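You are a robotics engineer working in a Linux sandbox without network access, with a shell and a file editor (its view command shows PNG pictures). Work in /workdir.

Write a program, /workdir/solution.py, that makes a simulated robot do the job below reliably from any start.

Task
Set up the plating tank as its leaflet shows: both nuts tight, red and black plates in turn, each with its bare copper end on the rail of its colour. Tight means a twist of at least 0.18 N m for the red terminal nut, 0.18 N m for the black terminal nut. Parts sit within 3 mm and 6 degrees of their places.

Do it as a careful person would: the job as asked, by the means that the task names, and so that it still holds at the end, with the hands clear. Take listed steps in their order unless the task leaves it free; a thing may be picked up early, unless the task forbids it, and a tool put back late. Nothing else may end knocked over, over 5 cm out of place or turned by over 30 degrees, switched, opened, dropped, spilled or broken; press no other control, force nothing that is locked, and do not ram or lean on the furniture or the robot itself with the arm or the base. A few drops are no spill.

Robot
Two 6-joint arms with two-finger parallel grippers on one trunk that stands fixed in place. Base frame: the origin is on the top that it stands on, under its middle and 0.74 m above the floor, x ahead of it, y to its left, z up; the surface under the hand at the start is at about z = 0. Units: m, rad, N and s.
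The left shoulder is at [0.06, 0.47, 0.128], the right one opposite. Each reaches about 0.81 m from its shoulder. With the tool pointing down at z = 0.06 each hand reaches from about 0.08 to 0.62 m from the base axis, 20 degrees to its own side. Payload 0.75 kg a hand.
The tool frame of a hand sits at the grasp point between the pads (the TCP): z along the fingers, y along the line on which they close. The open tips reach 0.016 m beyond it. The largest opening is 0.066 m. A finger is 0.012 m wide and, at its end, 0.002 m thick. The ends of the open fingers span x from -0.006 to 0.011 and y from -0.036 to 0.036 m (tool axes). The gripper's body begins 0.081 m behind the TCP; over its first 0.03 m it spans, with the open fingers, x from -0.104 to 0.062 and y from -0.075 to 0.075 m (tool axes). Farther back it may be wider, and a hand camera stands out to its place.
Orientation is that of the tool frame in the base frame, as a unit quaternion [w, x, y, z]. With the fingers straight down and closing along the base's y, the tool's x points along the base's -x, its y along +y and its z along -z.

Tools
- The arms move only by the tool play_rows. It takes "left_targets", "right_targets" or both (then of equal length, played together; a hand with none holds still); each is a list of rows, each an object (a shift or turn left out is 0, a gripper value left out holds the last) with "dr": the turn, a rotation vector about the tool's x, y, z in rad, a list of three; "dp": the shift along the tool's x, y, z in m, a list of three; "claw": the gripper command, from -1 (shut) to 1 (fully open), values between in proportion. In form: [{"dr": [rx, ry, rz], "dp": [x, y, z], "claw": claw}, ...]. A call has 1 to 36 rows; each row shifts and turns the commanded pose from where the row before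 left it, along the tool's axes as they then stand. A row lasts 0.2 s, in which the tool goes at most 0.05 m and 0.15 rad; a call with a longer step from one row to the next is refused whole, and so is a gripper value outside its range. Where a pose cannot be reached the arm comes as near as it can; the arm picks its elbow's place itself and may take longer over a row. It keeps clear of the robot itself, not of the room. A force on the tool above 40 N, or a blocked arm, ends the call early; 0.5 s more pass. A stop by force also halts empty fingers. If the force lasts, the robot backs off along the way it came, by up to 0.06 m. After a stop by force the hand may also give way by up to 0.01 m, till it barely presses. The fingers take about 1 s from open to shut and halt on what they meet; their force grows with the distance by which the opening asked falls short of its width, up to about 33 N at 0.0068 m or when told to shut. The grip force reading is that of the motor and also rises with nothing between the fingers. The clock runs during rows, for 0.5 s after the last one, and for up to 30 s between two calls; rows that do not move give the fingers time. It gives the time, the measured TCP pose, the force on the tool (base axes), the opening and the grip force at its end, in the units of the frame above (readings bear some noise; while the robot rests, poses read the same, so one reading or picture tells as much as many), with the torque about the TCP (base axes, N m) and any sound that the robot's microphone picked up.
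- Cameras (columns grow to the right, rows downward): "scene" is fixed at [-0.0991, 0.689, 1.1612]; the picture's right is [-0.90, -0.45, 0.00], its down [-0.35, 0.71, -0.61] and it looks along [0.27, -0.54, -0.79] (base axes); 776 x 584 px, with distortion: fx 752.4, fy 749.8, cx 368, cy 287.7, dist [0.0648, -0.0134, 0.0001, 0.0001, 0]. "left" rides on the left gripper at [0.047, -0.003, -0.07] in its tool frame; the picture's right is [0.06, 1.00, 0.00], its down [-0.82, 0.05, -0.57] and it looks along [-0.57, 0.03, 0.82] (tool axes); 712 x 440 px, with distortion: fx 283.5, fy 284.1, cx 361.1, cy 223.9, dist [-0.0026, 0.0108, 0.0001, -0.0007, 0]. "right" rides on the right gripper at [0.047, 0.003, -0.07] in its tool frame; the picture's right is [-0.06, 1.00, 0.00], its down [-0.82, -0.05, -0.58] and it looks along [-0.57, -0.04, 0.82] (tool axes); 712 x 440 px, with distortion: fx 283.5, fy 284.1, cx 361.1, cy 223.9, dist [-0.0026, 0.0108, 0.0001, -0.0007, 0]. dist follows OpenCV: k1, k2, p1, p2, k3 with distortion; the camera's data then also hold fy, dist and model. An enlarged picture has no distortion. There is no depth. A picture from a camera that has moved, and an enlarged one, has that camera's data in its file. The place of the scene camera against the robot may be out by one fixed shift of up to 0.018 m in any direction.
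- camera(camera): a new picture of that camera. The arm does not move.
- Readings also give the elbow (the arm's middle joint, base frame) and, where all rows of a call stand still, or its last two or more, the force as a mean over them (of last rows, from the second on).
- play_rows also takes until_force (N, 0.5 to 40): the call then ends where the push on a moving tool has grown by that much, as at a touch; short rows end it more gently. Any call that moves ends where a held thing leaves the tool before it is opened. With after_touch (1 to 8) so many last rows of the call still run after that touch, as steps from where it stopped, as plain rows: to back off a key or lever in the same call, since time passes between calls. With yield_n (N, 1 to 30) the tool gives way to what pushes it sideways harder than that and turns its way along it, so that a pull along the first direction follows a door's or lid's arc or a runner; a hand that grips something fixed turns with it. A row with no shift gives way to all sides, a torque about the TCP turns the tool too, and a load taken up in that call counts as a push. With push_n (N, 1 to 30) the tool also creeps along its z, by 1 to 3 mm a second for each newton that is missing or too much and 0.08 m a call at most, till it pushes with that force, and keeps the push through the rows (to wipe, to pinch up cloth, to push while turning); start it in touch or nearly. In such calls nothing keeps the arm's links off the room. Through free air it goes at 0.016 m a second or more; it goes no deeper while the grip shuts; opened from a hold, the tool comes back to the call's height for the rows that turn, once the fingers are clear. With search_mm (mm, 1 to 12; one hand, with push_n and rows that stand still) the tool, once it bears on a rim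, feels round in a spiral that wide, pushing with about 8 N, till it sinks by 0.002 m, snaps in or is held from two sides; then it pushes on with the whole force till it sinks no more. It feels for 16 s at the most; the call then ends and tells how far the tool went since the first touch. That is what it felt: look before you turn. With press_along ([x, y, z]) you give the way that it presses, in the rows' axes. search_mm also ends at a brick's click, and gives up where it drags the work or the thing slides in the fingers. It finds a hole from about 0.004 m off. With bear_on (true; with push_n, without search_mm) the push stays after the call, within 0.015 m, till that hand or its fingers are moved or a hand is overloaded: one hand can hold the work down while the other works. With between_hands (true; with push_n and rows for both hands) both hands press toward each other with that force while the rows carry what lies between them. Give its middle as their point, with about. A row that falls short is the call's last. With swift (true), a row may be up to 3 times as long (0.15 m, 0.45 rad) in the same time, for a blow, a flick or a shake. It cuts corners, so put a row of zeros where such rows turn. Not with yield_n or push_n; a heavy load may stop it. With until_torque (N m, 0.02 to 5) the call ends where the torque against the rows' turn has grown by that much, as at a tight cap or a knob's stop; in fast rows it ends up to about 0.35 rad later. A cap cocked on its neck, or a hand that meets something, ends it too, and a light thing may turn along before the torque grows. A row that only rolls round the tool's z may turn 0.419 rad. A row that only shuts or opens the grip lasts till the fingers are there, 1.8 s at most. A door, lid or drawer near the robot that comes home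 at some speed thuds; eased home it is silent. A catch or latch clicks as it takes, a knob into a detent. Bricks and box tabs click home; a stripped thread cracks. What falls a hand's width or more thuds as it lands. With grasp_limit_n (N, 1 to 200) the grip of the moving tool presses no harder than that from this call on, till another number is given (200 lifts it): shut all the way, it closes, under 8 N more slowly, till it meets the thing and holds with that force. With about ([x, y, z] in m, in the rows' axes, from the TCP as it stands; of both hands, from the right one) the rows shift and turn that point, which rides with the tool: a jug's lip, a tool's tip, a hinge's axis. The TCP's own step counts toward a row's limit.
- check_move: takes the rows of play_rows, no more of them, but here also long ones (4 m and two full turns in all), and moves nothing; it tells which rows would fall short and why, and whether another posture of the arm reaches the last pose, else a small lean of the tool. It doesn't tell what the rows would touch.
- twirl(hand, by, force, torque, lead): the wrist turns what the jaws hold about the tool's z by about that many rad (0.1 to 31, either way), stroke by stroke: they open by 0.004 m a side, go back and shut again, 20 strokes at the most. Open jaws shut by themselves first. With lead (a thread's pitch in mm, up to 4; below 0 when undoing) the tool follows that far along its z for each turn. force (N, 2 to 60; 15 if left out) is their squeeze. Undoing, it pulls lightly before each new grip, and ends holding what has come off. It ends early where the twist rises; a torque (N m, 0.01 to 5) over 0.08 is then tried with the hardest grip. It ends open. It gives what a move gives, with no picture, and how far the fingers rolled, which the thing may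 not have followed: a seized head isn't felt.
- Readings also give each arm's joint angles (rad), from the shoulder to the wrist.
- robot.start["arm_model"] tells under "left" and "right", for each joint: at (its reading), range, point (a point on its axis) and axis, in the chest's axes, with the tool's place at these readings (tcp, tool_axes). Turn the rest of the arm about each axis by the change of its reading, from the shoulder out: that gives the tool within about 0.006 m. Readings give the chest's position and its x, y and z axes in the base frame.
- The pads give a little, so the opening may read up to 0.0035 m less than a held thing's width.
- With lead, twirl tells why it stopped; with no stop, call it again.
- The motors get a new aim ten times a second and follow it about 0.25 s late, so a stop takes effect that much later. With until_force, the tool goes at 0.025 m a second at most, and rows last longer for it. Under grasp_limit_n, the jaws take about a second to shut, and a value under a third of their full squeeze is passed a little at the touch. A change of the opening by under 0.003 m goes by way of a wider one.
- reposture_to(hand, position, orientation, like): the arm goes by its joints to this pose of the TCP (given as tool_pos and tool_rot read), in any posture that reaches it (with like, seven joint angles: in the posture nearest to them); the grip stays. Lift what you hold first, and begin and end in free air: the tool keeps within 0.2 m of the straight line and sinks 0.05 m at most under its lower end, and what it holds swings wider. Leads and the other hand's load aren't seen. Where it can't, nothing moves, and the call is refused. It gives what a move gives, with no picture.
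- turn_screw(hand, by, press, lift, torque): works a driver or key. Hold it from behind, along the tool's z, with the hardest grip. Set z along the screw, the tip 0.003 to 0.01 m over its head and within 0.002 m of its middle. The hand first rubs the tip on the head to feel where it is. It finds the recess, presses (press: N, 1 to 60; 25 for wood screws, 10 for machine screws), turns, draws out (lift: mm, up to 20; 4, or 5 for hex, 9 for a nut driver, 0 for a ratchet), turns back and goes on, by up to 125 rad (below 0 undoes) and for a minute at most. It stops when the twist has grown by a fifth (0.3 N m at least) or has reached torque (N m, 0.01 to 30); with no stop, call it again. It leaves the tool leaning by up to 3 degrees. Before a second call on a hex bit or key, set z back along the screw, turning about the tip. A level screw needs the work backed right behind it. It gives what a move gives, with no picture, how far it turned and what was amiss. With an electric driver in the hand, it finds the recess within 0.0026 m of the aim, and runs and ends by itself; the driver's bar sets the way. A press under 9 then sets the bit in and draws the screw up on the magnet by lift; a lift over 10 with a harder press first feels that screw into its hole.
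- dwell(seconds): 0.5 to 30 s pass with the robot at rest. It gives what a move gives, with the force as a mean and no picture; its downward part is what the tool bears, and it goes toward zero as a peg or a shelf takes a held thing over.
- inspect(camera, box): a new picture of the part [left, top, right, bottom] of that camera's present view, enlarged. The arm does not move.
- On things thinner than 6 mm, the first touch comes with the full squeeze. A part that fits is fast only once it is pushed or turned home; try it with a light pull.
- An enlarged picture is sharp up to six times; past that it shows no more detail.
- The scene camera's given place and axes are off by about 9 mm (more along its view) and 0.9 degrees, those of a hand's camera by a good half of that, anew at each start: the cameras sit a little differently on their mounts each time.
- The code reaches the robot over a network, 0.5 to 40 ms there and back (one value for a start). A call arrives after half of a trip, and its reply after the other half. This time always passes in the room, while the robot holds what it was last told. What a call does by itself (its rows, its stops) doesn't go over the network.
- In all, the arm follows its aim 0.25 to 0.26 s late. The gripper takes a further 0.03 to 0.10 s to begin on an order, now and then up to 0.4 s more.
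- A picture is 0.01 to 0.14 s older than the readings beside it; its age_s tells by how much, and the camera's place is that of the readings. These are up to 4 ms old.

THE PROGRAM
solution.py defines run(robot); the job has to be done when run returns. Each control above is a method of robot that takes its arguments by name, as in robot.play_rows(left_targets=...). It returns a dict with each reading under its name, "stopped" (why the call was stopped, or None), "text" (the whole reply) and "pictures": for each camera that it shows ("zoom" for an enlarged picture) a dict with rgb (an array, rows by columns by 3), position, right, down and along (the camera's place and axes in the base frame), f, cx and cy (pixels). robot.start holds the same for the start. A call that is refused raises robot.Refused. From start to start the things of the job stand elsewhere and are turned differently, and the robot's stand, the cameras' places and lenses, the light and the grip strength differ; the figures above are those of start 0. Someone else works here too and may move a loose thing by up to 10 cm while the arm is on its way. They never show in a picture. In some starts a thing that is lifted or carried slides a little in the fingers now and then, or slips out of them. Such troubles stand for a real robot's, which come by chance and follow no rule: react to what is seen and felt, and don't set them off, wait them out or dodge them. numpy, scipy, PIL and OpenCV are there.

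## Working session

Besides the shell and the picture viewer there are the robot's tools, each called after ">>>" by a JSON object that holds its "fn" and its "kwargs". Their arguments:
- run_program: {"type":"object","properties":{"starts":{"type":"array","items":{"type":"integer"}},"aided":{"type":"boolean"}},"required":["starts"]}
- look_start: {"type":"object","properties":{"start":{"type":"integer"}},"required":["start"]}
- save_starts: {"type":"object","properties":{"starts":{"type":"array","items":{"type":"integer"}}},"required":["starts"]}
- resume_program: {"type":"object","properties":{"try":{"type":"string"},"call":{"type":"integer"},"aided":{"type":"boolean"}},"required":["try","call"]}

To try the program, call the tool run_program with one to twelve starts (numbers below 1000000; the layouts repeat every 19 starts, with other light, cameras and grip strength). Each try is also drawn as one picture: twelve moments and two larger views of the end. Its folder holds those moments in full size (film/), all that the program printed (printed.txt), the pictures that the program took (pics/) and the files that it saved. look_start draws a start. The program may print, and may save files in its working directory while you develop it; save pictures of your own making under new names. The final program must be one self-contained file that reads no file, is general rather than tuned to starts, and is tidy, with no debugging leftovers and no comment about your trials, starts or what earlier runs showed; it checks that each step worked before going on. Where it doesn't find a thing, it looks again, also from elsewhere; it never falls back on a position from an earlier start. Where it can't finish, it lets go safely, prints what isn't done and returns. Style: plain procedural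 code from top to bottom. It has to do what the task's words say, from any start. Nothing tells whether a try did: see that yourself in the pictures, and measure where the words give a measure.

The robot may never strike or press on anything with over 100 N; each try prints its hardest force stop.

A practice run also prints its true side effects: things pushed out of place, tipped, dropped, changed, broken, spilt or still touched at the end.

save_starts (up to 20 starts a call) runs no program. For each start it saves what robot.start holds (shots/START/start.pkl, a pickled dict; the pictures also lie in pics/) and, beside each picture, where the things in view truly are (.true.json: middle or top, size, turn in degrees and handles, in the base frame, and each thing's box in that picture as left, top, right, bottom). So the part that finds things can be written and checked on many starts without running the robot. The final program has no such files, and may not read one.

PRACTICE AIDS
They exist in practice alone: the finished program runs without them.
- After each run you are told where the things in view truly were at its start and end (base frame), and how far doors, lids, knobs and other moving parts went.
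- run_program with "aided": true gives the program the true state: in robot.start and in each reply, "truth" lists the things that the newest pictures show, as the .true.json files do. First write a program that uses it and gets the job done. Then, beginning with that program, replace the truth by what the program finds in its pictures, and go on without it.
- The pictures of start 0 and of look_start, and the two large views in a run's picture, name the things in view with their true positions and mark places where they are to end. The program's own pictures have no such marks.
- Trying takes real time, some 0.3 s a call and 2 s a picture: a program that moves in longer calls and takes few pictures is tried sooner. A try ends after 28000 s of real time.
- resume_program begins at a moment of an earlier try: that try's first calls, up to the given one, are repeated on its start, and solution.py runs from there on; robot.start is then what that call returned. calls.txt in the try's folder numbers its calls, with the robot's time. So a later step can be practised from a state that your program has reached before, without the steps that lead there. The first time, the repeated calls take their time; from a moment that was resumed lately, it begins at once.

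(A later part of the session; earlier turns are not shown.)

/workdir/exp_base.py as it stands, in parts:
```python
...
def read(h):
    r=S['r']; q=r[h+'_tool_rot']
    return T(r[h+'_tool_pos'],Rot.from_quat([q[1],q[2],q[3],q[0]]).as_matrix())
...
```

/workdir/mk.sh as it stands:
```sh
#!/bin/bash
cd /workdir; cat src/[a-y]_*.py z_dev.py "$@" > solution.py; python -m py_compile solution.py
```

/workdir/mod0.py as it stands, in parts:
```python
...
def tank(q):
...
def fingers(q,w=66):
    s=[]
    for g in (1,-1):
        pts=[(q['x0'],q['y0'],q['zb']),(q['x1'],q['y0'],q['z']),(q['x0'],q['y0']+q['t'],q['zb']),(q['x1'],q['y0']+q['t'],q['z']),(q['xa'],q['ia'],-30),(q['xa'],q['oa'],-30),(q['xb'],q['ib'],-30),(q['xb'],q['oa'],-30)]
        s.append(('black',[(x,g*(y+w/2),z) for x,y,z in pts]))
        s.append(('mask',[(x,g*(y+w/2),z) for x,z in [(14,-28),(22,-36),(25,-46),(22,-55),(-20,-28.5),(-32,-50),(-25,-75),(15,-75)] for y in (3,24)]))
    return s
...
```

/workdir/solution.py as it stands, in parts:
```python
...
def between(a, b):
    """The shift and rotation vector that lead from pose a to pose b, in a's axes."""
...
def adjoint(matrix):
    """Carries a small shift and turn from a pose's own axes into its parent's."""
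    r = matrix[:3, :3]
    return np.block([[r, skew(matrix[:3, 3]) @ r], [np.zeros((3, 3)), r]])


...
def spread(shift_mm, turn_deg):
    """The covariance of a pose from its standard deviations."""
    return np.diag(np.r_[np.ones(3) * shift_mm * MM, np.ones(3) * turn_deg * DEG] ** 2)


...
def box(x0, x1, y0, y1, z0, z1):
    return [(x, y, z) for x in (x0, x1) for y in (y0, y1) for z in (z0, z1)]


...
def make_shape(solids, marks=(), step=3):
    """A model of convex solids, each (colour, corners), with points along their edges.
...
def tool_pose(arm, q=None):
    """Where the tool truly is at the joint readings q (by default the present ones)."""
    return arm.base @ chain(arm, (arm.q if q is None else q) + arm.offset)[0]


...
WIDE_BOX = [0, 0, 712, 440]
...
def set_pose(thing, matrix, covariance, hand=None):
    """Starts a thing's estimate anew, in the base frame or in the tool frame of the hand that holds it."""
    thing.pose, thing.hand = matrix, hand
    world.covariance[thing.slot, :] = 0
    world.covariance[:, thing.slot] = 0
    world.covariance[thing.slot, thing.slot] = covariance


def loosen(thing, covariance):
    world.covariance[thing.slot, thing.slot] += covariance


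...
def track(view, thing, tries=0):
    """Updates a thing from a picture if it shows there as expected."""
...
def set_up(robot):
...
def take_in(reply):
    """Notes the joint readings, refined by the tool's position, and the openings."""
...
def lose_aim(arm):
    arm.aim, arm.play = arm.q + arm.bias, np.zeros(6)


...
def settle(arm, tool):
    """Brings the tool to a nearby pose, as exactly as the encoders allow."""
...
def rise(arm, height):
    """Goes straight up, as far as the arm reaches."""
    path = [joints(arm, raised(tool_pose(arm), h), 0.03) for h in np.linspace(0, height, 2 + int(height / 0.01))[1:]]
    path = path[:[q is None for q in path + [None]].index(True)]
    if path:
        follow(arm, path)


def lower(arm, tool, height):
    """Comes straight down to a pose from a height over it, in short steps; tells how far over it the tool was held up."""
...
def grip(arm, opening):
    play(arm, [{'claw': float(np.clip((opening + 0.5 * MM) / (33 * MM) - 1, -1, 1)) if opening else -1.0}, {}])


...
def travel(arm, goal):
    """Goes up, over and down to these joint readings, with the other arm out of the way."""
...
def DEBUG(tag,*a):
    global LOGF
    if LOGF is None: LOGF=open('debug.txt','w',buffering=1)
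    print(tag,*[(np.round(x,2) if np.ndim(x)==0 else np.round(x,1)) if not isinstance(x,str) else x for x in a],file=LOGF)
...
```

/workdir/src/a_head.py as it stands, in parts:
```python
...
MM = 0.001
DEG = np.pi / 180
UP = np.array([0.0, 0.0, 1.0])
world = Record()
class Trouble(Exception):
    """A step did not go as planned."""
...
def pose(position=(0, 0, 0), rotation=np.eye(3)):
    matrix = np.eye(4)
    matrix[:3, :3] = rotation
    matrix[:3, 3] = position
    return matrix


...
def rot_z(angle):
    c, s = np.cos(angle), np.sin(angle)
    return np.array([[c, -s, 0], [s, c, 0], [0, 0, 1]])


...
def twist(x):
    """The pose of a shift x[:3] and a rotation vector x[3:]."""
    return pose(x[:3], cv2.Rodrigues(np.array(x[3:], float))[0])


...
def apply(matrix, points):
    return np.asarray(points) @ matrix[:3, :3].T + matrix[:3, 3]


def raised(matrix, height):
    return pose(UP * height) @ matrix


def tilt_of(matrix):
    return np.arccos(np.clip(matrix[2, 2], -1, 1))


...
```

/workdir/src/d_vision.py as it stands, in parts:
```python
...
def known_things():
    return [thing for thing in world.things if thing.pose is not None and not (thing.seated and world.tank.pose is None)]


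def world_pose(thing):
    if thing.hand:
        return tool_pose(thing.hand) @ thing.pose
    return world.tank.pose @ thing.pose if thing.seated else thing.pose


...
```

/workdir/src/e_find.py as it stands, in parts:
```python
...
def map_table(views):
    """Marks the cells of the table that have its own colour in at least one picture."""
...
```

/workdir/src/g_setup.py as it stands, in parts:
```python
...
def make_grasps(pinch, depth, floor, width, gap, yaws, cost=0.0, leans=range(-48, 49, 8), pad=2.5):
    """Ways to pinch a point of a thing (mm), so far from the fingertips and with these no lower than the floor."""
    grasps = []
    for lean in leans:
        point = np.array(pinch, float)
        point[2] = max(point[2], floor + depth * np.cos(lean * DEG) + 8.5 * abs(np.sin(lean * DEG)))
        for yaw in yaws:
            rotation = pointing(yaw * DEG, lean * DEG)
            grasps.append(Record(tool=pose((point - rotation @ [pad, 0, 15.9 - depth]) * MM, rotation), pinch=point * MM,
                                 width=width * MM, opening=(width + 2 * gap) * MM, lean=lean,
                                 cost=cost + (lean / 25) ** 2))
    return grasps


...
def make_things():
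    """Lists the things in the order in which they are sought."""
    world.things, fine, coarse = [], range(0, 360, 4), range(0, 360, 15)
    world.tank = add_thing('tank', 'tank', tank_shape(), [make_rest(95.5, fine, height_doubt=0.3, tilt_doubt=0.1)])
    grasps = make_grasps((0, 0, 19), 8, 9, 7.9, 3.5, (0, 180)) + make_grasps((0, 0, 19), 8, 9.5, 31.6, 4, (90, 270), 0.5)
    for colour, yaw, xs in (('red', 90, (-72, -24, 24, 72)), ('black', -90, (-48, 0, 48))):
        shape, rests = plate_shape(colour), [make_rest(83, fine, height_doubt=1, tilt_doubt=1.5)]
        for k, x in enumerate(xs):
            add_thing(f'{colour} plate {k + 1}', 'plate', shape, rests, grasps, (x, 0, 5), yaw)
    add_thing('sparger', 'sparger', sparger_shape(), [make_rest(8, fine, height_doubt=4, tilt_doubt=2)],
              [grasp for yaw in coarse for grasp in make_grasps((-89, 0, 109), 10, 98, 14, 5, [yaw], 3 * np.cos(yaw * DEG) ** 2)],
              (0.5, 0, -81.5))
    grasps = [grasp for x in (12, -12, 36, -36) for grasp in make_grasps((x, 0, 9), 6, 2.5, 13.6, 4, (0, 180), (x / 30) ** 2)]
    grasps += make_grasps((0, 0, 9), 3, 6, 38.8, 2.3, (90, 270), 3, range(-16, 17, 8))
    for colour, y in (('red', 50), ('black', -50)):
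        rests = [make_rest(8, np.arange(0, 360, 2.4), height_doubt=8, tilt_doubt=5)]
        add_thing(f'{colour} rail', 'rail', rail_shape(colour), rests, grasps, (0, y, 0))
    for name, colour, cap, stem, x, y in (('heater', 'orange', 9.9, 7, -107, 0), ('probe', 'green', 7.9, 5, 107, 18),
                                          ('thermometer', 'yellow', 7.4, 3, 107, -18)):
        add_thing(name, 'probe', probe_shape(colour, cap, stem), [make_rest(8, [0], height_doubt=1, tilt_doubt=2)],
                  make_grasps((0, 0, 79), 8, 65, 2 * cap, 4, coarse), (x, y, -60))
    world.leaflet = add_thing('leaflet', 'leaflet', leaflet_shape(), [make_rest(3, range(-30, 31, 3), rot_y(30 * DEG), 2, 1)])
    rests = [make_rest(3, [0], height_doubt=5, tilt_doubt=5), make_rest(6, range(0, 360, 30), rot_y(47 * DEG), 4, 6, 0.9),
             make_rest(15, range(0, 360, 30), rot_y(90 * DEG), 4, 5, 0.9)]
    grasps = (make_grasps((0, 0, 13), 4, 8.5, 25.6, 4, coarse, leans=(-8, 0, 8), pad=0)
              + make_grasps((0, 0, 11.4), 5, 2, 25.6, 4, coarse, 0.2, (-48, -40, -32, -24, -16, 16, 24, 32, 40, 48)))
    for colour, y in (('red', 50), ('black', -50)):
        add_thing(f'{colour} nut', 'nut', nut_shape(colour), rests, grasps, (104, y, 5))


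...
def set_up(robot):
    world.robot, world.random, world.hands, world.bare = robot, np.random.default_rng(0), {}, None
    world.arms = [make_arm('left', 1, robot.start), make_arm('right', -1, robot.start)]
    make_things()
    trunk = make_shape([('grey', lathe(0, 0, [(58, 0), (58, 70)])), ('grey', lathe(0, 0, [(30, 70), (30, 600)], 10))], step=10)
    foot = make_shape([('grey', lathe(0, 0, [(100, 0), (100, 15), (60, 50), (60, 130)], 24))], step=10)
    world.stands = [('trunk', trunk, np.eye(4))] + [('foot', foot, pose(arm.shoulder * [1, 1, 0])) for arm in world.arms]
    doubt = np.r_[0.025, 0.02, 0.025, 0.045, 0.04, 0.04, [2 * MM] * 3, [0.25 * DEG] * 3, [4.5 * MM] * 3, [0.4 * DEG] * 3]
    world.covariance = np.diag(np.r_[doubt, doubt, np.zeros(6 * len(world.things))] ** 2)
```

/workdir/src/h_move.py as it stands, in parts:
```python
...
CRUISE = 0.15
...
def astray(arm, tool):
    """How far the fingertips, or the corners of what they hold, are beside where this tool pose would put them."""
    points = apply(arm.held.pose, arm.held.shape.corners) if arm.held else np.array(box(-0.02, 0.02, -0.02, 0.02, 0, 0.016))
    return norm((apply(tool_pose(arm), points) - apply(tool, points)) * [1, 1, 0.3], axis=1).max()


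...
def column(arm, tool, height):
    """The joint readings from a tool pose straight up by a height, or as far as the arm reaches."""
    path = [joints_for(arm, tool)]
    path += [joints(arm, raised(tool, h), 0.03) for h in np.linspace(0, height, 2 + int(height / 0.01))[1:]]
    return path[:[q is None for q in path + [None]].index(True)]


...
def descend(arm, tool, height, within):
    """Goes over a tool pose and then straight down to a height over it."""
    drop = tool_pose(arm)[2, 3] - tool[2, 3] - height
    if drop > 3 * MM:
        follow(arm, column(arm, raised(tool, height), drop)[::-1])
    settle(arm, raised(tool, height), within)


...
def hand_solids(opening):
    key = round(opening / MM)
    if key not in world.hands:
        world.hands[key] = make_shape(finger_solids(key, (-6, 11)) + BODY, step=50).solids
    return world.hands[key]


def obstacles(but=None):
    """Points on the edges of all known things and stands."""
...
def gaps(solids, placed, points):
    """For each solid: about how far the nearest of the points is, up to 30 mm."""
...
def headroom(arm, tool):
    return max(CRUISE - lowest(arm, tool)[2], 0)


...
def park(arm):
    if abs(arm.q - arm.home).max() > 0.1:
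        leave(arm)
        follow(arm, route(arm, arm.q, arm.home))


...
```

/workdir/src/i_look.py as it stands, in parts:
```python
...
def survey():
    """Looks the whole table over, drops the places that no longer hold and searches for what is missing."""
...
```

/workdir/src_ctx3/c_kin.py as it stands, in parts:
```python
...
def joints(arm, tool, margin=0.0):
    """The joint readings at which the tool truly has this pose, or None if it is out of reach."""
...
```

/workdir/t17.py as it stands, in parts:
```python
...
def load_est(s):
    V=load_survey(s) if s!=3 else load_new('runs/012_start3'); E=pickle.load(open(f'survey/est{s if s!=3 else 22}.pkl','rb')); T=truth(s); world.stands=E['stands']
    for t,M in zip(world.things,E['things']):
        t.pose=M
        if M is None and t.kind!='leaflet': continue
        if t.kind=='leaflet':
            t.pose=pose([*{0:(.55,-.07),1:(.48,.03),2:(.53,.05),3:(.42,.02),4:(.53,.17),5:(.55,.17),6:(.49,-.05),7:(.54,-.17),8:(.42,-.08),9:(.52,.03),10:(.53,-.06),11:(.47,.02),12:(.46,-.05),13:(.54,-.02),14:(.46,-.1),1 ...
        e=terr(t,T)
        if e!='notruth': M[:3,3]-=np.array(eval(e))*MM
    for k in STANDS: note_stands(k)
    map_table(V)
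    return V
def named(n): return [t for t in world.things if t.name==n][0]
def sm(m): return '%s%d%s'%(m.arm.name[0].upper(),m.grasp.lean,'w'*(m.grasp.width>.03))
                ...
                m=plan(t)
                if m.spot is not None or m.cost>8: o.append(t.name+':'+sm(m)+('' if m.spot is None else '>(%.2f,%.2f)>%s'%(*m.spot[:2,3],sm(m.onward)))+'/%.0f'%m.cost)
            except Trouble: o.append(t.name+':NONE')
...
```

View /workdir/v/a.png

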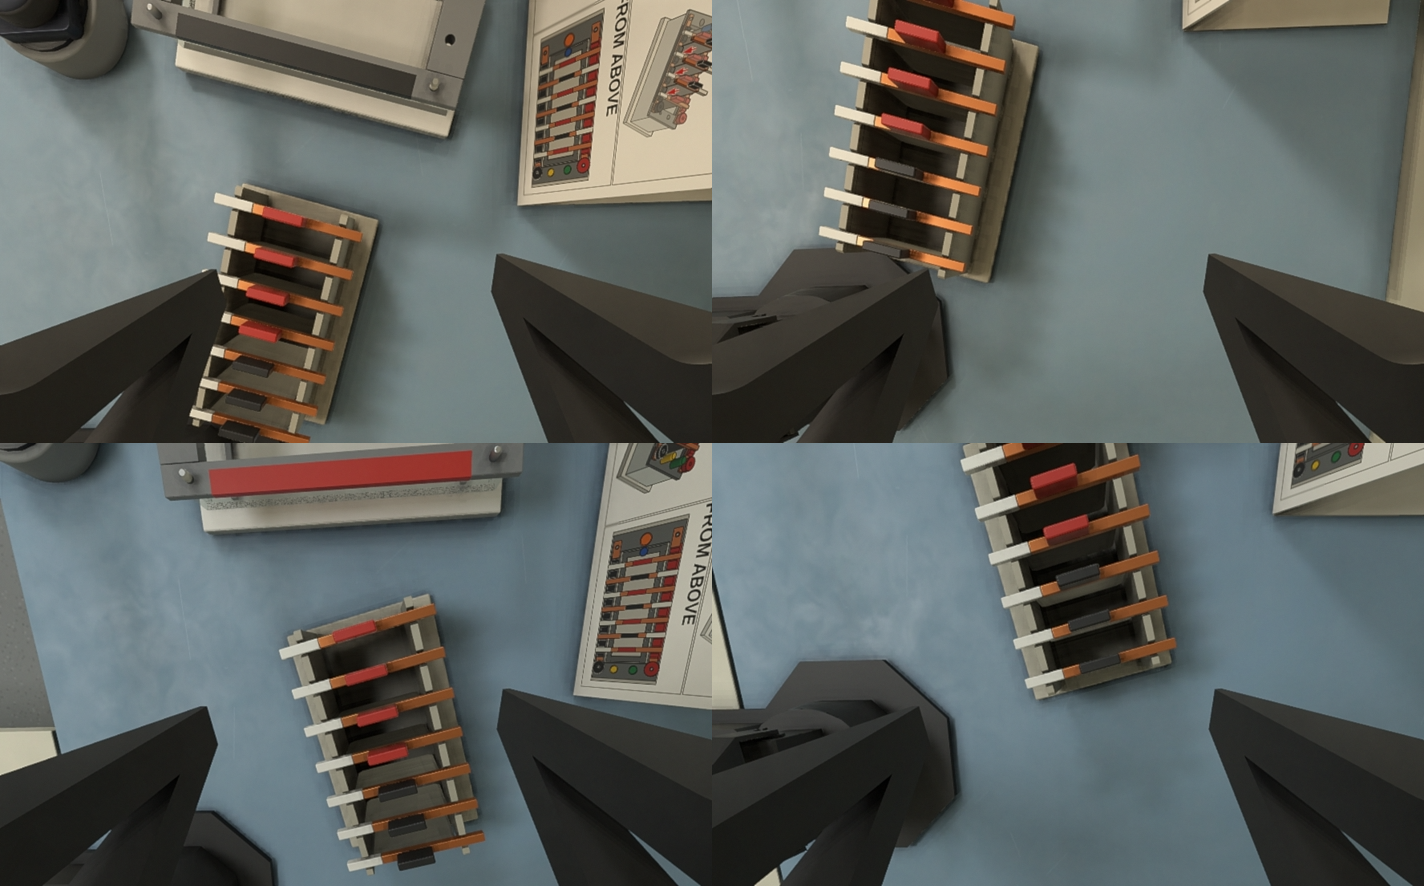

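```bash
cd /workdir; cat > src/j_plan.py <<'E'
# ---------------------------------------------------------------- planning

def strain(arm, tool, height):
    """The cost of a tool pose, and of the same a height over it, for an arm's reach."""
    low = joints(arm, tool, 0.08) if tool[2, 2] < -0.5 and abs(tool[2, 1]) < 0.25 else None
    high = None if low is None else joints(arm, raised(tool, height), 0.08)
    bend = 0 if high is None else min(low[2], high[2])
    return np.inf if bend < 0.5 else (max(0.85 - bend, 0) / 0.3) ** 2 + 20 * tool[2, 1] ** 2


def crowding(tool, opening, points):
    """The cost of how near the hand comes to the table and to these points."""
    solids = hand_solids(opening)
    room = gaps(solids, tool, points) / MM
    height = np.array([(solid.corners @ tool[2, :3]).min() + tool[2, 3] for solid in solids]) / MM
    tips = min(room[[0, 2]].min(), 12 if height[[0, 2]].min() > -3 else -3)
    others = np.delete(np.minimum(room, height - 6), [0, 2]).min() - 3
    return sum((max(12 - gap, 0) / 6) ** 2 + 8 * max(1.5 - gap, 0) for gap in (tips, others))


def around(points, there):
    return points[norm(points - there[:3, 3], axis=1) < 0.35]


def holds(thing, there, height, grasps):
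    """The cheapest first: (cost, arm, grasp) for having a thing in hand at a pose and up to a height over it."""
    points, found = around(obstacles(thing), there), {}
    for arm in world.arms:
        for index, grasp in enumerate(grasps):
            tool = there @ grasp.tool
            cost = grasp.cost + strain(arm, tool, height) + thing.failures * world.random.random()
            key = arm.name, grasp.lean if thing.round else index
            limit = found[key][0] if key in found else 50
            if cost < limit:
                cost += crowding(tool, grasp.opening, points)
            if cost < limit:
                found[key] = cost, arm, grasp
    return sorted(found.values(), key=lambda hold: hold[0])


def best_move(thing, choices, goal, height, points, limit=80, slacks=((0, 0),)):
    """Of these holds, the cheapest with which the arm also has the thing at the goal; None if there is none.

    The slacks, each (degrees, mm), say how far tipped and how far over the goal the thing may be let go.
    """
    points, best = around(points, goal), None
    for cost, arm, grasp in choices:
        for tilt, drop in slacks:
            tipped = pose(grasp.pinch) @ twist([0, 0, drop * MM, *grasp.tool[:3, 1] * tilt * DEG]) @ pose(-grasp.pinch)
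            for turn in thing.turns:
                total, tool = cost + abs(tilt) / 8 + drop / 3, goal @ turn @ tipped @ grasp.tool
                if total < limit:
                    total += strain(arm, tool, height - drop * MM)
                if total < limit:
                    total += crowding(tool, grasp.opening, points)
                if total < limit:
                    limit, best = total, Record(cost=total, arm=arm, grasp=grasp, turn=turn @ tipped, drop=drop * MM, spot=None)
    return best


def final_grasps(thing):
    return [grasp for grasp in thing.grasps if thing.kind != 'nut' or abs(grasp.lean) <= 8]


def direct_move(thing, choices, place):
    slacks = [(0, drop) for drop in ((0, 8, 16, 24) if thing.kind == 'probe' else (0,))]
    return best_move(thing, choices, world.tank.pose @ place, thing.entry + 12 * MM, obstacles(thing), slacks=slacks)


def free_spots(thing, rest, points):
    """Poses in a rest on the bare table, or in the rack's empty slots, each with the room around it."""
    if thing.kind == 'plate' and tilt_of(pose(rotation=rest.rotation)) == 0:
        return [(1, slot @ pose(rotation=rot_z(yaw))) for slot in world.slots for yaw in (0, np.pi)
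                if all(norm(world_pose(other)[:3, 3] - slot[:3, 3]) > 0.015 for other in known_things())]
    bare, edges = world.bare.copy(), thing.shape.points @ rest.rotation.T
    taken = np.rint((points[points[:, 2] < CRUISE] - CELLS[0, 0])[:, :2] / CELL).astype(int)
    bare[tuple(np.clip(taken, 0, np.array(bare.shape) - 1).T)] = False
    room = cv2.distanceTransform(np.pad(bare[1:-1, 1:-1], 1).astype('u1'), cv2.DIST_L2, 3) * CELL
    footprint = np.unique((edges * [1, 1, 0] / CELL / 2).round(), axis=0) * CELL * 2
    middles, spots = CELLS[::3, ::3][room[::3, ::3] > 0] - UP * edges[:, 2].min(), []
    for yaw in np.arange(0, 360, 15 if len(rest.yaws) > 1 else 360) * DEG:
        cells = np.rint((middles[:, None] + footprint @ rot_z(yaw).T - CELLS[0, 0])[..., :2] / CELL).astype(int)
        cells = np.clip(cells, 0, np.array(bare.shape) - 1)
        least = room[cells[..., 0], cells[..., 1]].min(1)
        spots += [(gap, pose(middle, rot_z(yaw) @ rest.rotation)) for gap, middle in zip(least, middles) if gap > 12 * MM]
    return spots


def relay_move(thing, rest, first, last, limit):
    """The cheapest move with one of the first holds to a spot where one of the last can take the thing anew; or None."""
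    points, ranked, best = obstacles(thing), [], None
    arms = [[arm for arm in world.arms if any(hold[1] is arm for hold in choices)] for choices in (first, last)]
    for gap, spot in free_spots(thing, rest, points):
        middle = apply(spot, thing.grasps[0].pinch)[:2]
        far = sum((max(min(norm(middle - arm.shoulder[:2]) for arm in able) - 0.47, 0) / 0.04) ** 2 for able in arms)
        cost = (max(0.03 - gap, 0) / 0.01) ** 2 + (max(0.18 - norm(middle), 0) / 0.04) ** 2
        ranked.append((far + cost + 4 * world.random.random(), cost, spot))
    slacks = [(tilt, 0) for tilt in ((0, -16, 16) if thing.kind == 'nut' and rest is thing.rests[0] else (0,))]
    for rank, cost, spot in sorted(ranked, key=lambda entry: entry[0])[:100]:
        move = best_move(thing, first, spot, thing.lift, points, limit - cost - last[0][0] - 1, slacks)
        onward = move and best_move(thing, last, spot, thing.lift, points, limit - cost - move.cost - 1)
        if onward:
            best, limit = move, move.cost + onward.cost + cost
            best.cost, best.spot, best.onward = limit, spot, onward
    return best


def plan(thing):
    """The next move of a thing: to its place or, where no arm and grasp serve both ends, to a spot on the way."""
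    move = direct_move(thing, holds(thing, world_pose(thing), thing.lift, final_grasps(thing)), thing.place)
    if move is None or move.cost > 12:
        first = holds(thing, world_pose(thing), thing.lift, thing.grasps)
        last = holds(thing, world.tank.pose @ thing.place, thing.entry + 12 * MM, final_grasps(thing))
        if first and last and thing.kind != 'probe':
            move = relay_move(thing, thing.rests[0], first, last, move.cost - 6 if move else 80) or move
        if first and last and tilt_of(world_pose(thing)) > 30 * DEG:
            righting = sorted(((grasp.cost + 8, arm, grasp) for arm in world.arms for grasp in thing.grasps
                               if abs(grasp.lean) <= 48 and not (thing.round and grasp.yaw)), key=lambda hold: hold[0])
            for rest in thing.rests[1:]:
                move = relay_move(thing, rest, first, righting, move.cost - 6 if move else 80) or move
    if move is None:
        raise Trouble(f'no arm can bring the {thing.name} to its place')
    return move


def share_places(plates):
    """Gives like plates their places so that as many as possible are within the reach of one arm."""
    places = [plate.place for plate in plates]
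    costs = np.full((len(plates), len(plates)), 100.0)
    for row, plate in enumerate(plates):
        choices = [] if plate.pose is None else holds(plate, world_pose(plate), plate.lift, plate.grasps)
        for col, place in enumerate(places):
            move = direct_move(plate, choices, place)
            costs[row, col] = move.cost if move else 100
    for row, col in zip(*linear_sum_assignment(costs ** 2)):
        plates[row].place = places[col]


E
python - <<'E'
def sub(f,a,b,n=1):
    s=open(f).read(); assert a in s,(f,a); open(f,'w').write(s.replace(a,b) if n==0 else s.replace(a,b,n))
f='src/g_setup.py'
sub(f,"lean=lean,\n","lean=lean, yaw=yaw,\n")
sub(f,"cost=cost + (lean / 25) ** 2))","cost=cost + min((lean / 25) ** 2, 4)))")
sub(f,"coarse, 0.2, (-48, -40, -32, -24, -16, 16, 24, 32, 40, 48)))","coarse, 0.2, [*range(-176, -15, 8), *range(16, 177, 8)]))")
sub(f,"world.robot, world.random, world.hands, world.bare = robot, np.random.default_rng(0), {}, None","world.robot, world.random, world.hands, world.bare, world.slots = robot, np.random.default_rng(0), {}, None, []")
sub('t17.py',"    map_table(V)\n","    map_table(V); world.slots=[t.pose for t in world.things if t.kind=='plate' and t.pose is not None]\n")
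sub('t17.py',"'>(%.2f,%.2f)>%s'%(*m.spot[:2,3],sm(m.onward)))","'>(%.2f,%.2f,%d)>%s'%(*m.spot[:2,3],tilt_of(m.spot)/DEG,sm(m.onward)))+' drop%d'%(m.drop*1000)*(m.drop>0)")
E
export OMP_NUM_THREADS=1 OPENBLAS_NUM_THREADS=1; python t17.py 'range(0,19,2)' > /tmp/a & python t17.py 'range(1,19,2)' > /tmp/b; wait; cat /tmp/a /tmp/b | sort -n
```

```text
0 sparger? 7s
1 red nut? 6s
2 red nut:NONE | black nut:L8>(0.15,0.02,0)>R8/1 7s
3 black nut:L-32>(0.06,-0.21,0)>R0/3 13s
4 red nut:L-48>(0.09,0.17,0)>L0/6 | black nut? | black plate 2:R0>(0.27,-0.04,0)>L-16w/2 | black plate 3:R0>(0.27,-0.04,0)>L-16w/2 18s
5  6s
6 black nut:L-64>(0.04,0.33,0)>L8/10 17s
7 red nut:L8>(0.17,-0.01,0)>R8/1 9s
8 black nut:L40>(0.51,0.53,0)>L8/34 16s
9 red nut:L-8/16 | red plate 1:NONE 7s
10 red rail:L0>(0.12,0.08,0)>R0/4 | red nut:L-16>(0.17,0.03,0)>R8/2 | heater:L-40 drop8/9 30s
11 red nut:L-112>(0.41,0.53,90)>L48/16 | black nut:R16>(0.06,-0.21,0)>R0/2 16s
12 red nut:L8>(0.12,0.09,0)>R0/1 11s
13 heater:R-40 drop8/10 9s
14 red nut:L-56>(0.10,0.20,0)>L8/7 | black nut? 11s
15 black nut:L8/24 | red plate 4? 10s
16 red rail:L-16>(0.10,0.11,0)>R0/4 11s
17 sparger:L0>(0.10,0.17,0)>R-16/1 | red rail:L8>(0.15,0.02,0)>R0/4 | black nut:L24>(0.15,0.09,0)>R0/1 21s
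18 sparger:L0>(0.10,0.24,0)>R24/3 | red rail:L0>(0.18,0.06,0)>R0/3 | red nut:L0>(0.18,0.03,0)>R0/0 17s
```

```bash
cd /workdir; cat > src/k_steps.py <<'E'
# ---------------------------------------------------------------- picking and putting

class Lost(Trouble):
    """A thing is not where it was believed to be."""


def pinch_frame(grasp):
    return pose(grasp.pinch, grasp.tool[:3, :3])


def play_in_pads(thing, grasp, shift_mm, turn_deg, squared=0.1):
    """The covariance of a held thing that may slide and swivel between the pads, and hardly move across them."""
    frame, spin = adjoint(pinch_frame(grasp)), 1 if thing.kind == 'sparger' else squared
    return frame @ spread(shift_mm * np.array([1, squared, 1]), turn_deg * np.array([squared, 1, spin])) @ frame.T


def take_hold(thing, arm, grasp):
    """Notes a thing as held: the pads have centred and squared it."""
    meant = inv(grasp.tool) @ pinch_frame(grasp)
    off = between(meant, inv(tool_pose(arm)) @ thing.pose @ pinch_frame(grasp)) * [1, 0, 1, 0, 1, thing.kind == 'sparger']
    set_pose(thing, meant @ twist(off) @ inv(pinch_frame(grasp)), play_in_pads(thing, grasp, 1.5, 2, 0.3), hand=arm)
    arm.held, arm.grasp = thing, grasp


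def sight(view, thing):
    """Updates a thing that should be lying still; it is lost if the picture does not show it near its place."""
    for shift, turn in ((0.3, 0.2), (2, 1), (5, 3)):
        if thing is not world.tank or shift > 1:
            loosen(thing, spread(shift, turn * (4 if thing.kind == 'nut' else 0.3 if thing is world.tank else 1)))
        if track(view, thing, tries=int(shift)):
            return
    raise Lost(f'the {thing.name} is not where it was')


def sight_held(view, arm):
    """Updates the held thing, which may have slid in the fingers."""
    thing = arm.held
    if arm.opening > 2 * MM:
        for shift, turn in ((0.4, 0.6), (2, 4), (6, 15)):
            loosen(thing, play_in_pads(thing, arm.grasp, shift, turn))
            if track(view, thing, tries=int(shift)):
                return
        raise Trouble(f'the {thing.name} does not show in the fingers as it should')
    arm.held = thing.pose = thing.hand = None
    raise Lost(f'the {thing.name} has slipped out of the fingers')


def over_top(thing, there, tool):
    """How far over a tool pose the fingertips are clear of a thing's top."""
    return apply(there, thing.shape.corners)[:, 2].max() - apply(tool, box(-0.006, 0.011, 0, 0, 0.016, 0.016))[:, 2].min() + 0.005


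def pick(thing, arm, grasp):
    grip(arm, grasp.opening)
    tool = world_pose(thing) @ grasp.tool
    clear = over_top(thing, world_pose(thing), tool)
    travel(arm, column(arm, tool, max(headroom(arm, tool), clear + 0.06))[-1])
    view = take_view(arm)
    sight(view, thing)
    for height in (clear + 0.03, clear):
        descend(arm, world_pose(thing) @ grasp.tool, height, 1.5 * MM)
        sight(take_view(arm), thing)
    there = world_pose(thing)
    settle(arm, raised(there @ grasp.tool, clear), 1 * MM)
    if lower(arm, there @ grasp.tool, clear) > 3 * MM:
        raise Trouble(f'the fingers were held up over the {thing.name}')
    grip(arm, 0)
    DEBUG('gripped', thing.name, arm.opening * 1000, grasp.width * 1000, between(there @ grasp.tool, tool_pose(arm)) * 1000)
    if not -3.5 * MM < arm.opening - grasp.width < 1.5 * MM:
        raise Trouble(f'the fingers did not close on the {thing.name}')
    if thing.kind == 'plate' and not thing.seated and tilt_of(there) < 10 * DEG:
        world.slots.append(there)
    thing.pose = there
    take_hold(thing, arm, grasp)
    rise(arm, thing.lift)
    rise(arm, headroom(arm, tool_pose(arm)))
    sight_held(take_view(arm), arm)


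def target_of(thing, move):
    return (world.tank.pose @ thing.place if move.spot is None else move.spot) @ move.turn


def tool_for(thing, move):
    return target_of(thing, move) @ inv(thing.pose)


def check_aim(thing, move):
    """Looks at the held thing and at what it is to go into."""
    view = take_view(move.arm)
    sight_held(view, move.arm)
    if move.spot is None:
        sight(view, world.tank)
        for other in known_things():
            if other.seated and other.kind == 'rail':
                track(view, other)


def line_up(thing, move, height):
    """Brings the held thing to a height over its target, till a picture shows it in line."""
    for attempt in range(4):
        descend(move.arm, tool_for(thing, move), height, 0.6 * MM)
        check_aim(thing, move)
        DEBUG('line_up', thing.name, height * 1000, astray(move.arm, raised(tool_for(thing, move), height)) * 1000)
        if astray(move.arm, raised(tool_for(thing, move), height)) < 0.9 * MM:
            return


def bring(thing, move):
    """Carries the held thing to its target and lowers it till it stands; tells how far over the target that is."""
    arm, past = move.arm, 4 * MM if move.spot is None else 8 * MM
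    entry = thing.entry - move.drop if move.spot is None or thing.kind == 'plate' else 4 * MM
    tool = tool_for(thing, move)
    travel(arm, column(arm, tool, max(headroom(arm, tool), entry + 0.04))[-1])
    check_aim(thing, move)
    if headroom(arm, tool) > entry + 0.06 or thing.kind == 'nut':
        descend(arm, tool_for(thing, move), entry + 0.025, 2 * MM)
        check_aim(thing, move)
    height = entry + 6 * MM
    line_up(thing, move, height)
    if thing.kind == 'plate':
        left = lower(arm, raised(tool_for(thing, move), 0.014), height - 0.014)
        if left > 3 * MM:
            return left + 0.014
        height = 0.014
        line_up(thing, move, height)
    if move.drop:
        past = 0
    return lower(arm, raised(tool_for(thing, move), -past), height + past) - past


def let_go(thing, move):
    """Opens the fingers, takes them up and looks at where the thing has come to rest."""
    arm, there = move.arm, raised(world_pose(thing), -move.drop)
    grip(arm, move.grasp.opening)
    arm.held = None
    if move.spot is None:
        set_pose(thing, inv(world.tank.pose) @ there, spread(1, 1.5), seated=True)
    else:
        set_pose(thing, move.spot @ move.turn if thing.kind != 'nut' else move.spot, spread(3, 4))
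    rise(arm, over_top(thing, there, tool_pose(arm)) + 0.03)
    view = take_view(arm)
    rise(arm, headroom(arm, tool_pose(arm)))
    if move.spot is None:
        sight(view, world.tank)
    sight(view, thing)


def misplacement(thing):
    """How far a seated thing is from its place: mm and degrees."""
    offs = [between(thing.place @ turn, thing.pose) for turn in thing.turns]
    off = min(offs, key=lambda off: norm(off[3:]))
    middle = thing.shape.corners.mean(0)
    return norm(off[:3] + np.cross(off[3:], middle)) / MM, norm(off[3:5] if thing.round else off[3:]) / DEG


def tighten(thing, arm):
    for k in range(3):
        reply = world.robot.twirl(hand=arm.name, by=31, torque=0.25, lead=1.0)
        take_in(reply)
        DEBUG('twirl', reply['text'])
        if 'twist' in reply['text']:
            break
    lose_aim(arm)


def install(thing):
    for attempt in range(3):
        CHECKPOINT(thing.name)
        move = plan(thing)
        DEBUG('plan', thing.name, move.arm.name, move.grasp.lean, move.grasp.yaw, move.cost, 'direct' if move.spot is None else move.spot[:3, 3] * 1000)
        pick(thing, move.arm, move.grasp)
        left = bring(thing, move)
        DEBUG('left', thing.name, left * 1000, between(target_of(thing, move), world_pose(thing)) * 1000)
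        if thing.kind == 'nut' and move.spot is None:
            CHECKPOINT(thing.name + ' on stud')
            take_view(move.arm)
            tighten(thing, move.arm)
        let_go(thing, move)
        if move.spot is None:
            DEBUG('placed', thing.name, *misplacement(thing), between(thing.place, thing.pose) * 1000)
            return


E
cat > z_e8.py <<'E'
def run(robot):
    set_up(Counter(robot))
    survey()
    by={t.name:t for t in world.things}
    DEBUG('missing',*[t.name for t in world.things if t.pose is None])
    for g in [['sparger'],['red rail','black rail'],['red nut','black nut'],[f'red plate {k}' for k in (1,2,3,4)],[f'black plate {k}' for k in (1,2,3)],['heater','probe','thermometer']]:
        ts=[by[n] for n in g]
        if ts[0].kind=='plate': share_places(ts)
        for t in ts:
            try:
                install(t)
            except Trouble as e:
                print(t.name,e); DEBUG('TROUBLE',t.name,str(e))
                for arm in world.arms:
                    if arm.held:
                        return
                    if tool_pose(arm)[2,3]<.16: grip(arm,arm.opening+.006); rise(arm,headroom(arm,tool_pose(arm)))
    for arm in world.arms: park(arm)
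E
cat > z_dev.py <<'E'
import pickle, time, os, copy
np.set_printoptions(precision=4, suppress=True, linewidth=200)
LOGF=None; DEV=Record(calls=0,t=0,pics=0)
def DEBUG(tag,*a):
    global LOGF
    if LOGF is None: LOGF=open('debug.txt','w',buffering=1)
    print(tag,*[(np.round(x,2) if np.ndim(x)==0 else np.round(x,1)) if not isinstance(x,str) else x for x in a],file=LOGF)
class Counter:
    def __init__(s,r): s.r=r; s.start=r.start; s.Refused=r.Refused
    def __getattr__(s,n):
        def call(**k):
            out=getattr(s.r,n)(**k); DEV.calls+=1; DEV.t=out.get('t',DEV.t); DEV.last=out
            if out.get('stopped'): DEBUG('STOP',n,DEV.calls,out['text'][:300])
            return out
        return call
def STATE():
    ix=lambda x,L: None if x is None else [x is y for y in L].index(True)
    return dict(cov=world.covariance.astype('f8'),slots=list(world.slots),stands=[(k,s.corners,m) for k,s,m in world.stands[3:]],
      things=[dict(pose=t.pose,hand=ix(t.hand,world.arms),seated=t.seated,done=t.done,place=t.place,failures=t.failures) for t in world.things],
      arms=[{k:(ix(v,world.things) if k=='held' else v) for k,v in vars(a).items()} for a in world.arms],bare=None if world.bare is None else np.packbits(world.bare),calls=DEV.calls)
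def RESTORE(S):
    world.covariance=S['cov'].copy(); world.slots=list(S['slots']); world.stands=world.stands[:3]+[(k,make_shape([('white',c/MM)]),m) for k,c,m in S['stands']]
    world.bare=None if S['bare'] is None else np.unpackbits(S['bare'])[:CELLS[...,0].size].reshape(CELLS.shape[:2])>0
    for t,d in zip(world.things,S['things']):
        vars(t).update(d); t.hand=None if d['hand'] is None else world.arms[d['hand']]
    for a,d in zip(world.arms,S['arms']):
        vars(a).update(d); a.held=None if d['held'] is None else world.things[d['held']]
    DEV.calls=S['calls']
def CHECKPOINT(name):
    DEBUG('=====',name,'call',DEV.calls,'t',DEV.t,'cpu',time.process_time()); os.makedirs('st',exist_ok=True); pickle.dump(STATE(),open(f'st/c{DEV.calls}.pkl','wb'))
_take_view=take_view
def take_view(arm,crop=WIDE_BOX):
    v=_take_view(arm,crop); DEV.pics+=1; os.makedirs('st',exist_ok=True); DEBUG('view',DEV.pics,arm.name,'call',DEV.calls,tool_pose(arm)[:3,3]*1000)
    pickle.dump(dict(S=STATE(),arm=arm.name,q=v.q,opening=arm.opening,f=v.f,c=v.centre,png=cv2.imencode('.png',v.image.astype('u1'))[1]),open(f'st/v{DEV.pics}.pkl','wb'))
    return v
E
python - <<'E'
def sub(f,a,b,n=1):
    s=open(f).read(); assert a in s,(f,a); open(f,'w').write(s.replace(a,b) if n==0 else s.replace(a,b,n))
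sub('src/j_plan.py',"return np.inf if bend < 0.5 else (max(0.85 - bend, 0) / 0.3) ** 2 + 20 * tool[2, 1] ** 2","return np.inf if bend < 0.5 else (max(0.85 - bend, 0, low[2] - 2.1) / 0.3) ** 2 + 20 * tool[2, 1] ** 2")
E
./mk.sh z_e8.py; python -m pyflakes solution.py 2>/dev/null | head; wc solution.py
```

```text
 1452  9200 71306 solution.py
```

>>> {"fn": "run_program", "kwargs": {"starts": [0,5,1]}}

```text
start 0: the program ran to its end; ended at 293 s after 168 calls; force stops 0; side effects: pt nut red is still touched; picture: runs/013_start0/film.png
truly, at the start (base frame, m): plating tank middle [0.268, -0.053, 0.054], turned -153.0 degrees; air sparger middle [0.319, 0.217, 0.069], turned 0.0 degrees; red bus rail middle [0.369, 0.367, 0.016], turned -159.0 degrees; black bus rail middle [0.355, 0.287, 0.023], turned 0.0 degrees; anode plate middle [0.365, -0.237, 0.062], turned -114.0 degrees; cathode plate middle [0.312, -0.354, 0.062], turned -114.0 degrees; anode plate middle [0.351, -0.266, 0.062], turned -114.0 degrees; cathode plate middle [0.299, -0.383, 0.062], turned -114.0 degrees; anode plate middle [0.338, -0.295, 0.062], turned -114.0 degrees; cathode plate middle [0.286, -0.412, 0.062], turned -114.0 degrees; anode plate middle [0.325, -0.325, 0.062], turned -114.0 degrees; immersion heater middle [0.395, 0.145, 0.053], turned -90.0 degrees; stem thermometer middle [0.34, 0.145, 0.053], turned -90.0 degrees; reference probe middle [0.29, 0.145, 0.053], turned -90.0 degrees; red terminal nut middle [0.468, 0.112, 0.009], turned 66.0 degrees; black terminal nut middle [0.53, 0.209, 0.009], turned -104.0 degrees
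truly, at the end (base frame, m): plating tank middle [0.268, -0.053, 0.054], turned -153.0 degrees; air sparger middle [0.319, 0.217, 0.069], turned 0.0 degrees; red bus rail middle [0.29, -0.098, 0.103], turned 26.0 degrees; black bus rail middle [0.246, -0.008, 0.103], turned -153.0 degrees; anode plate middle [0.365, -0.237, 0.062], turned -114.0 degrees; cathode plate middle [0.312, -0.354, 0.062], turned -114.0 degrees; anode plate middle [0.351, -0.266, 0.062], turned -114.0 degrees; cathode plate middle [0.299, -0.383, 0.062], turned -114.0 degrees; anode plate middle [0.338, -0.295, 0.062], turned -114.0 degrees; cathode plate middle [0.286, -0.412, 0.062], turned -114.0 degrees; anode plate middle [0.325, -0.325, 0.062], turned -114.0 degrees; immersion heater middle [0.395, 0.145, 0.053], turned -90.0 degrees; stem thermometer middle [0.34, 0.145, 0.053], turned -90.0 degrees; reference probe middle [0.29, 0.145, 0.053], turned -90.0 degrees; red terminal nut middle [0.164, 0.047, 0.157], turned 116.0 degrees; black terminal nut middle [0.53, 0.209, 0.009], turned -104.0 degrees
sparger the fingers were held up over the sparger
red nut the red nut does not show in the fingers as it should

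start 5: the program ran to its end; ended at 268 s after 139 calls; force stops 0; side effects: pt rail black is still touched; picture: runs/013_start5/film.png
truly, at the start (base frame, m): plating tank middle [0.19, 0.135, 0.054], turned 168.0 degrees; air sparger middle [0.315, 0.421, 0.069], turned 6.0 degrees; red bus rail middle [0.274, 0.581, 0.012], turned -142.0 degrees; black bus rail middle [0.343, 0.494, 0.023], turned 6.0 degrees; anode plate middle [0.337, -0.017, 0.062], turned -101.0 degrees; cathode plate middle [0.311, -0.142, 0.062], turned -101.0 degrees; anode plate middle [0.33, -0.048, 0.062], turned -101.0 degrees; cathode plate middle [0.305, -0.174, 0.062], turned -101.0 degrees; anode plate middle [0.324, -0.08, 0.062], turned -101.0 degrees; cathode plate middle [0.299, -0.205, 0.062], turned -101.0 degrees; anode plate middle [0.318, -0.111, 0.062], turned -101.0 degrees; immersion heater middle [0.398, 0.357, 0.053], turned -84.0 degrees; stem thermometer middle [0.343, 0.351, 0.053], turned -84.0 degrees; reference probe middle [0.293, 0.346, 0.053], turned -84.0 degrees; red terminal nut middle [0.407, 0.104, 0.009], turned 164.0 degrees; black terminal nut middle [0.409, 0.192, 0.009], turned 142.0 degrees
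truly, at the end (base frame, m): plating tank middle [0.19, 0.135, 0.054], turned 168.0 degrees; air sparger middle [0.191, 0.136, 0.08], turned 169.0 degrees; red bus rail middle [0.179, 0.086, 0.103], turned 168.0 degrees; black bus rail middle [0.34, 0.494, 0.154], turned 6.0 degrees; anode plate middle [0.337, -0.017, 0.062], turned -101.0 degrees; cathode plate middle [0.311, -0.142, 0.062], turned -101.0 degrees; anode plate middle [0.33, -0.048, 0.062], turned -101.0 degrees; cathode plate middle [0.305, -0.174, 0.062], turned -101.0 degrees; anode plate middle [0.324, -0.08, 0.062], turned -101.0 degrees; cathode plate middle [0.299, -0.205, 0.062], turned -101.0 degrees; anode plate middle [0.318, -0.111, 0.062], turned -101.0 degrees; immersion heater middle [0.398, 0.357, 0.053], turned -84.0 degrees; stem thermometer middle [0.343, 0.351, 0.053], turned -84.0 degrees; reference probe middle [0.293, 0.346, 0.053], turned -84.0 degrees; red terminal nut middle [0.407, 0.104, 0.009], turned 164.0 degrees; black terminal nut middle [0.409, 0.192, 0.009], turned 142.0 degrees
black rail the black rail does not show in the fingers as it should

start 1: the program ran to its end; ended at 284 s after 159 calls; force stops 0; side effects: pt rail black is still touched; picture: runs/013_start1/film.png
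truly, at the start (base frame, m): plating tank middle [0.339, -0.001, 0.054], turned 115.0 degrees; air sparger middle [0.269, 0.267, 0.069], turned 0.0 degrees; red bus rail middle [0.377, 0.441, 0.007], turned -164.0 degrees; black bus rail middle [0.305, 0.337, 0.023], turned 0.0 degrees; anode plate middle [0.275, -0.188, 0.062], turned -96.0 degrees; cathode plate middle [0.262, -0.316, 0.062], turned -96.0 degrees; anode plate middle [0.272, -0.22, 0.062], turned -96.0 degrees; cathode plate middle [0.259, -0.348, 0.062], turned -96.0 degrees; anode plate middle [0.268, -0.252, 0.062], turned -96.0 degrees; cathode plate middle [0.256, -0.38, 0.062], turned -96.0 degrees; anode plate middle [0.265, -0.284, 0.062], turned -96.0 degrees; immersion heater middle [0.345, 0.195, 0.053], turned -90.0 degrees; stem thermometer middle [0.29, 0.195, 0.053], turned -90.0 degrees; reference probe middle [0.24, 0.195, 0.053], turned -90.0 degrees; red terminal nut middle [0.223, 0.396, 0.017], turned 147.0 degrees; black terminal nut middle [0.484, 0.358, 0.009], turned 95.0 degrees
truly, at the end (base frame, m): plating tank middle [0.339, -0.001, 0.054], turned 115.0 degrees; air sparger middle [0.334, 0.009, 0.112], turned 115.0 degrees; red bus rail middle [0.295, -0.024, 0.115], turned -65.0 degrees; black bus rail middle [0.383, 0.02, 0.155], turned 114.0 degrees; anode plate middle [0.275, -0.188, 0.062], turned -96.0 degrees; cathode plate middle [0.262, -0.316, 0.062], turned -96.0 degrees; anode plate middle [0.272, -0.22, 0.062], turned -96.0 degrees; anode plate middle [0.268, -0.252, 0.062], turned -96.0 degrees; anode plate middle [0.265, -0.284, 0.062], turned -96.0 degrees; immersion heater middle [0.345, 0.195, 0.053], turned -90.0 degrees; stem thermometer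 middle [0.29, 0.195, 0.053], turned -90.0 degrees; reference probe middle [0.24, 0.195, 0.053], turned -90.0 degrees; red terminal nut middle [0.223, 0.396, 0.017], turned 147.0 degrees; plating tank leaflet middle [0.567, 0.038, 0.133], turned -91.0 degrees; rail board middle [0.305, 0.285, 0.024], turned -90.0 degrees; hanger rack middle [0.265, -0.284, 0.045], turned -96.0 degrees
black rail the tank is not where it was
```

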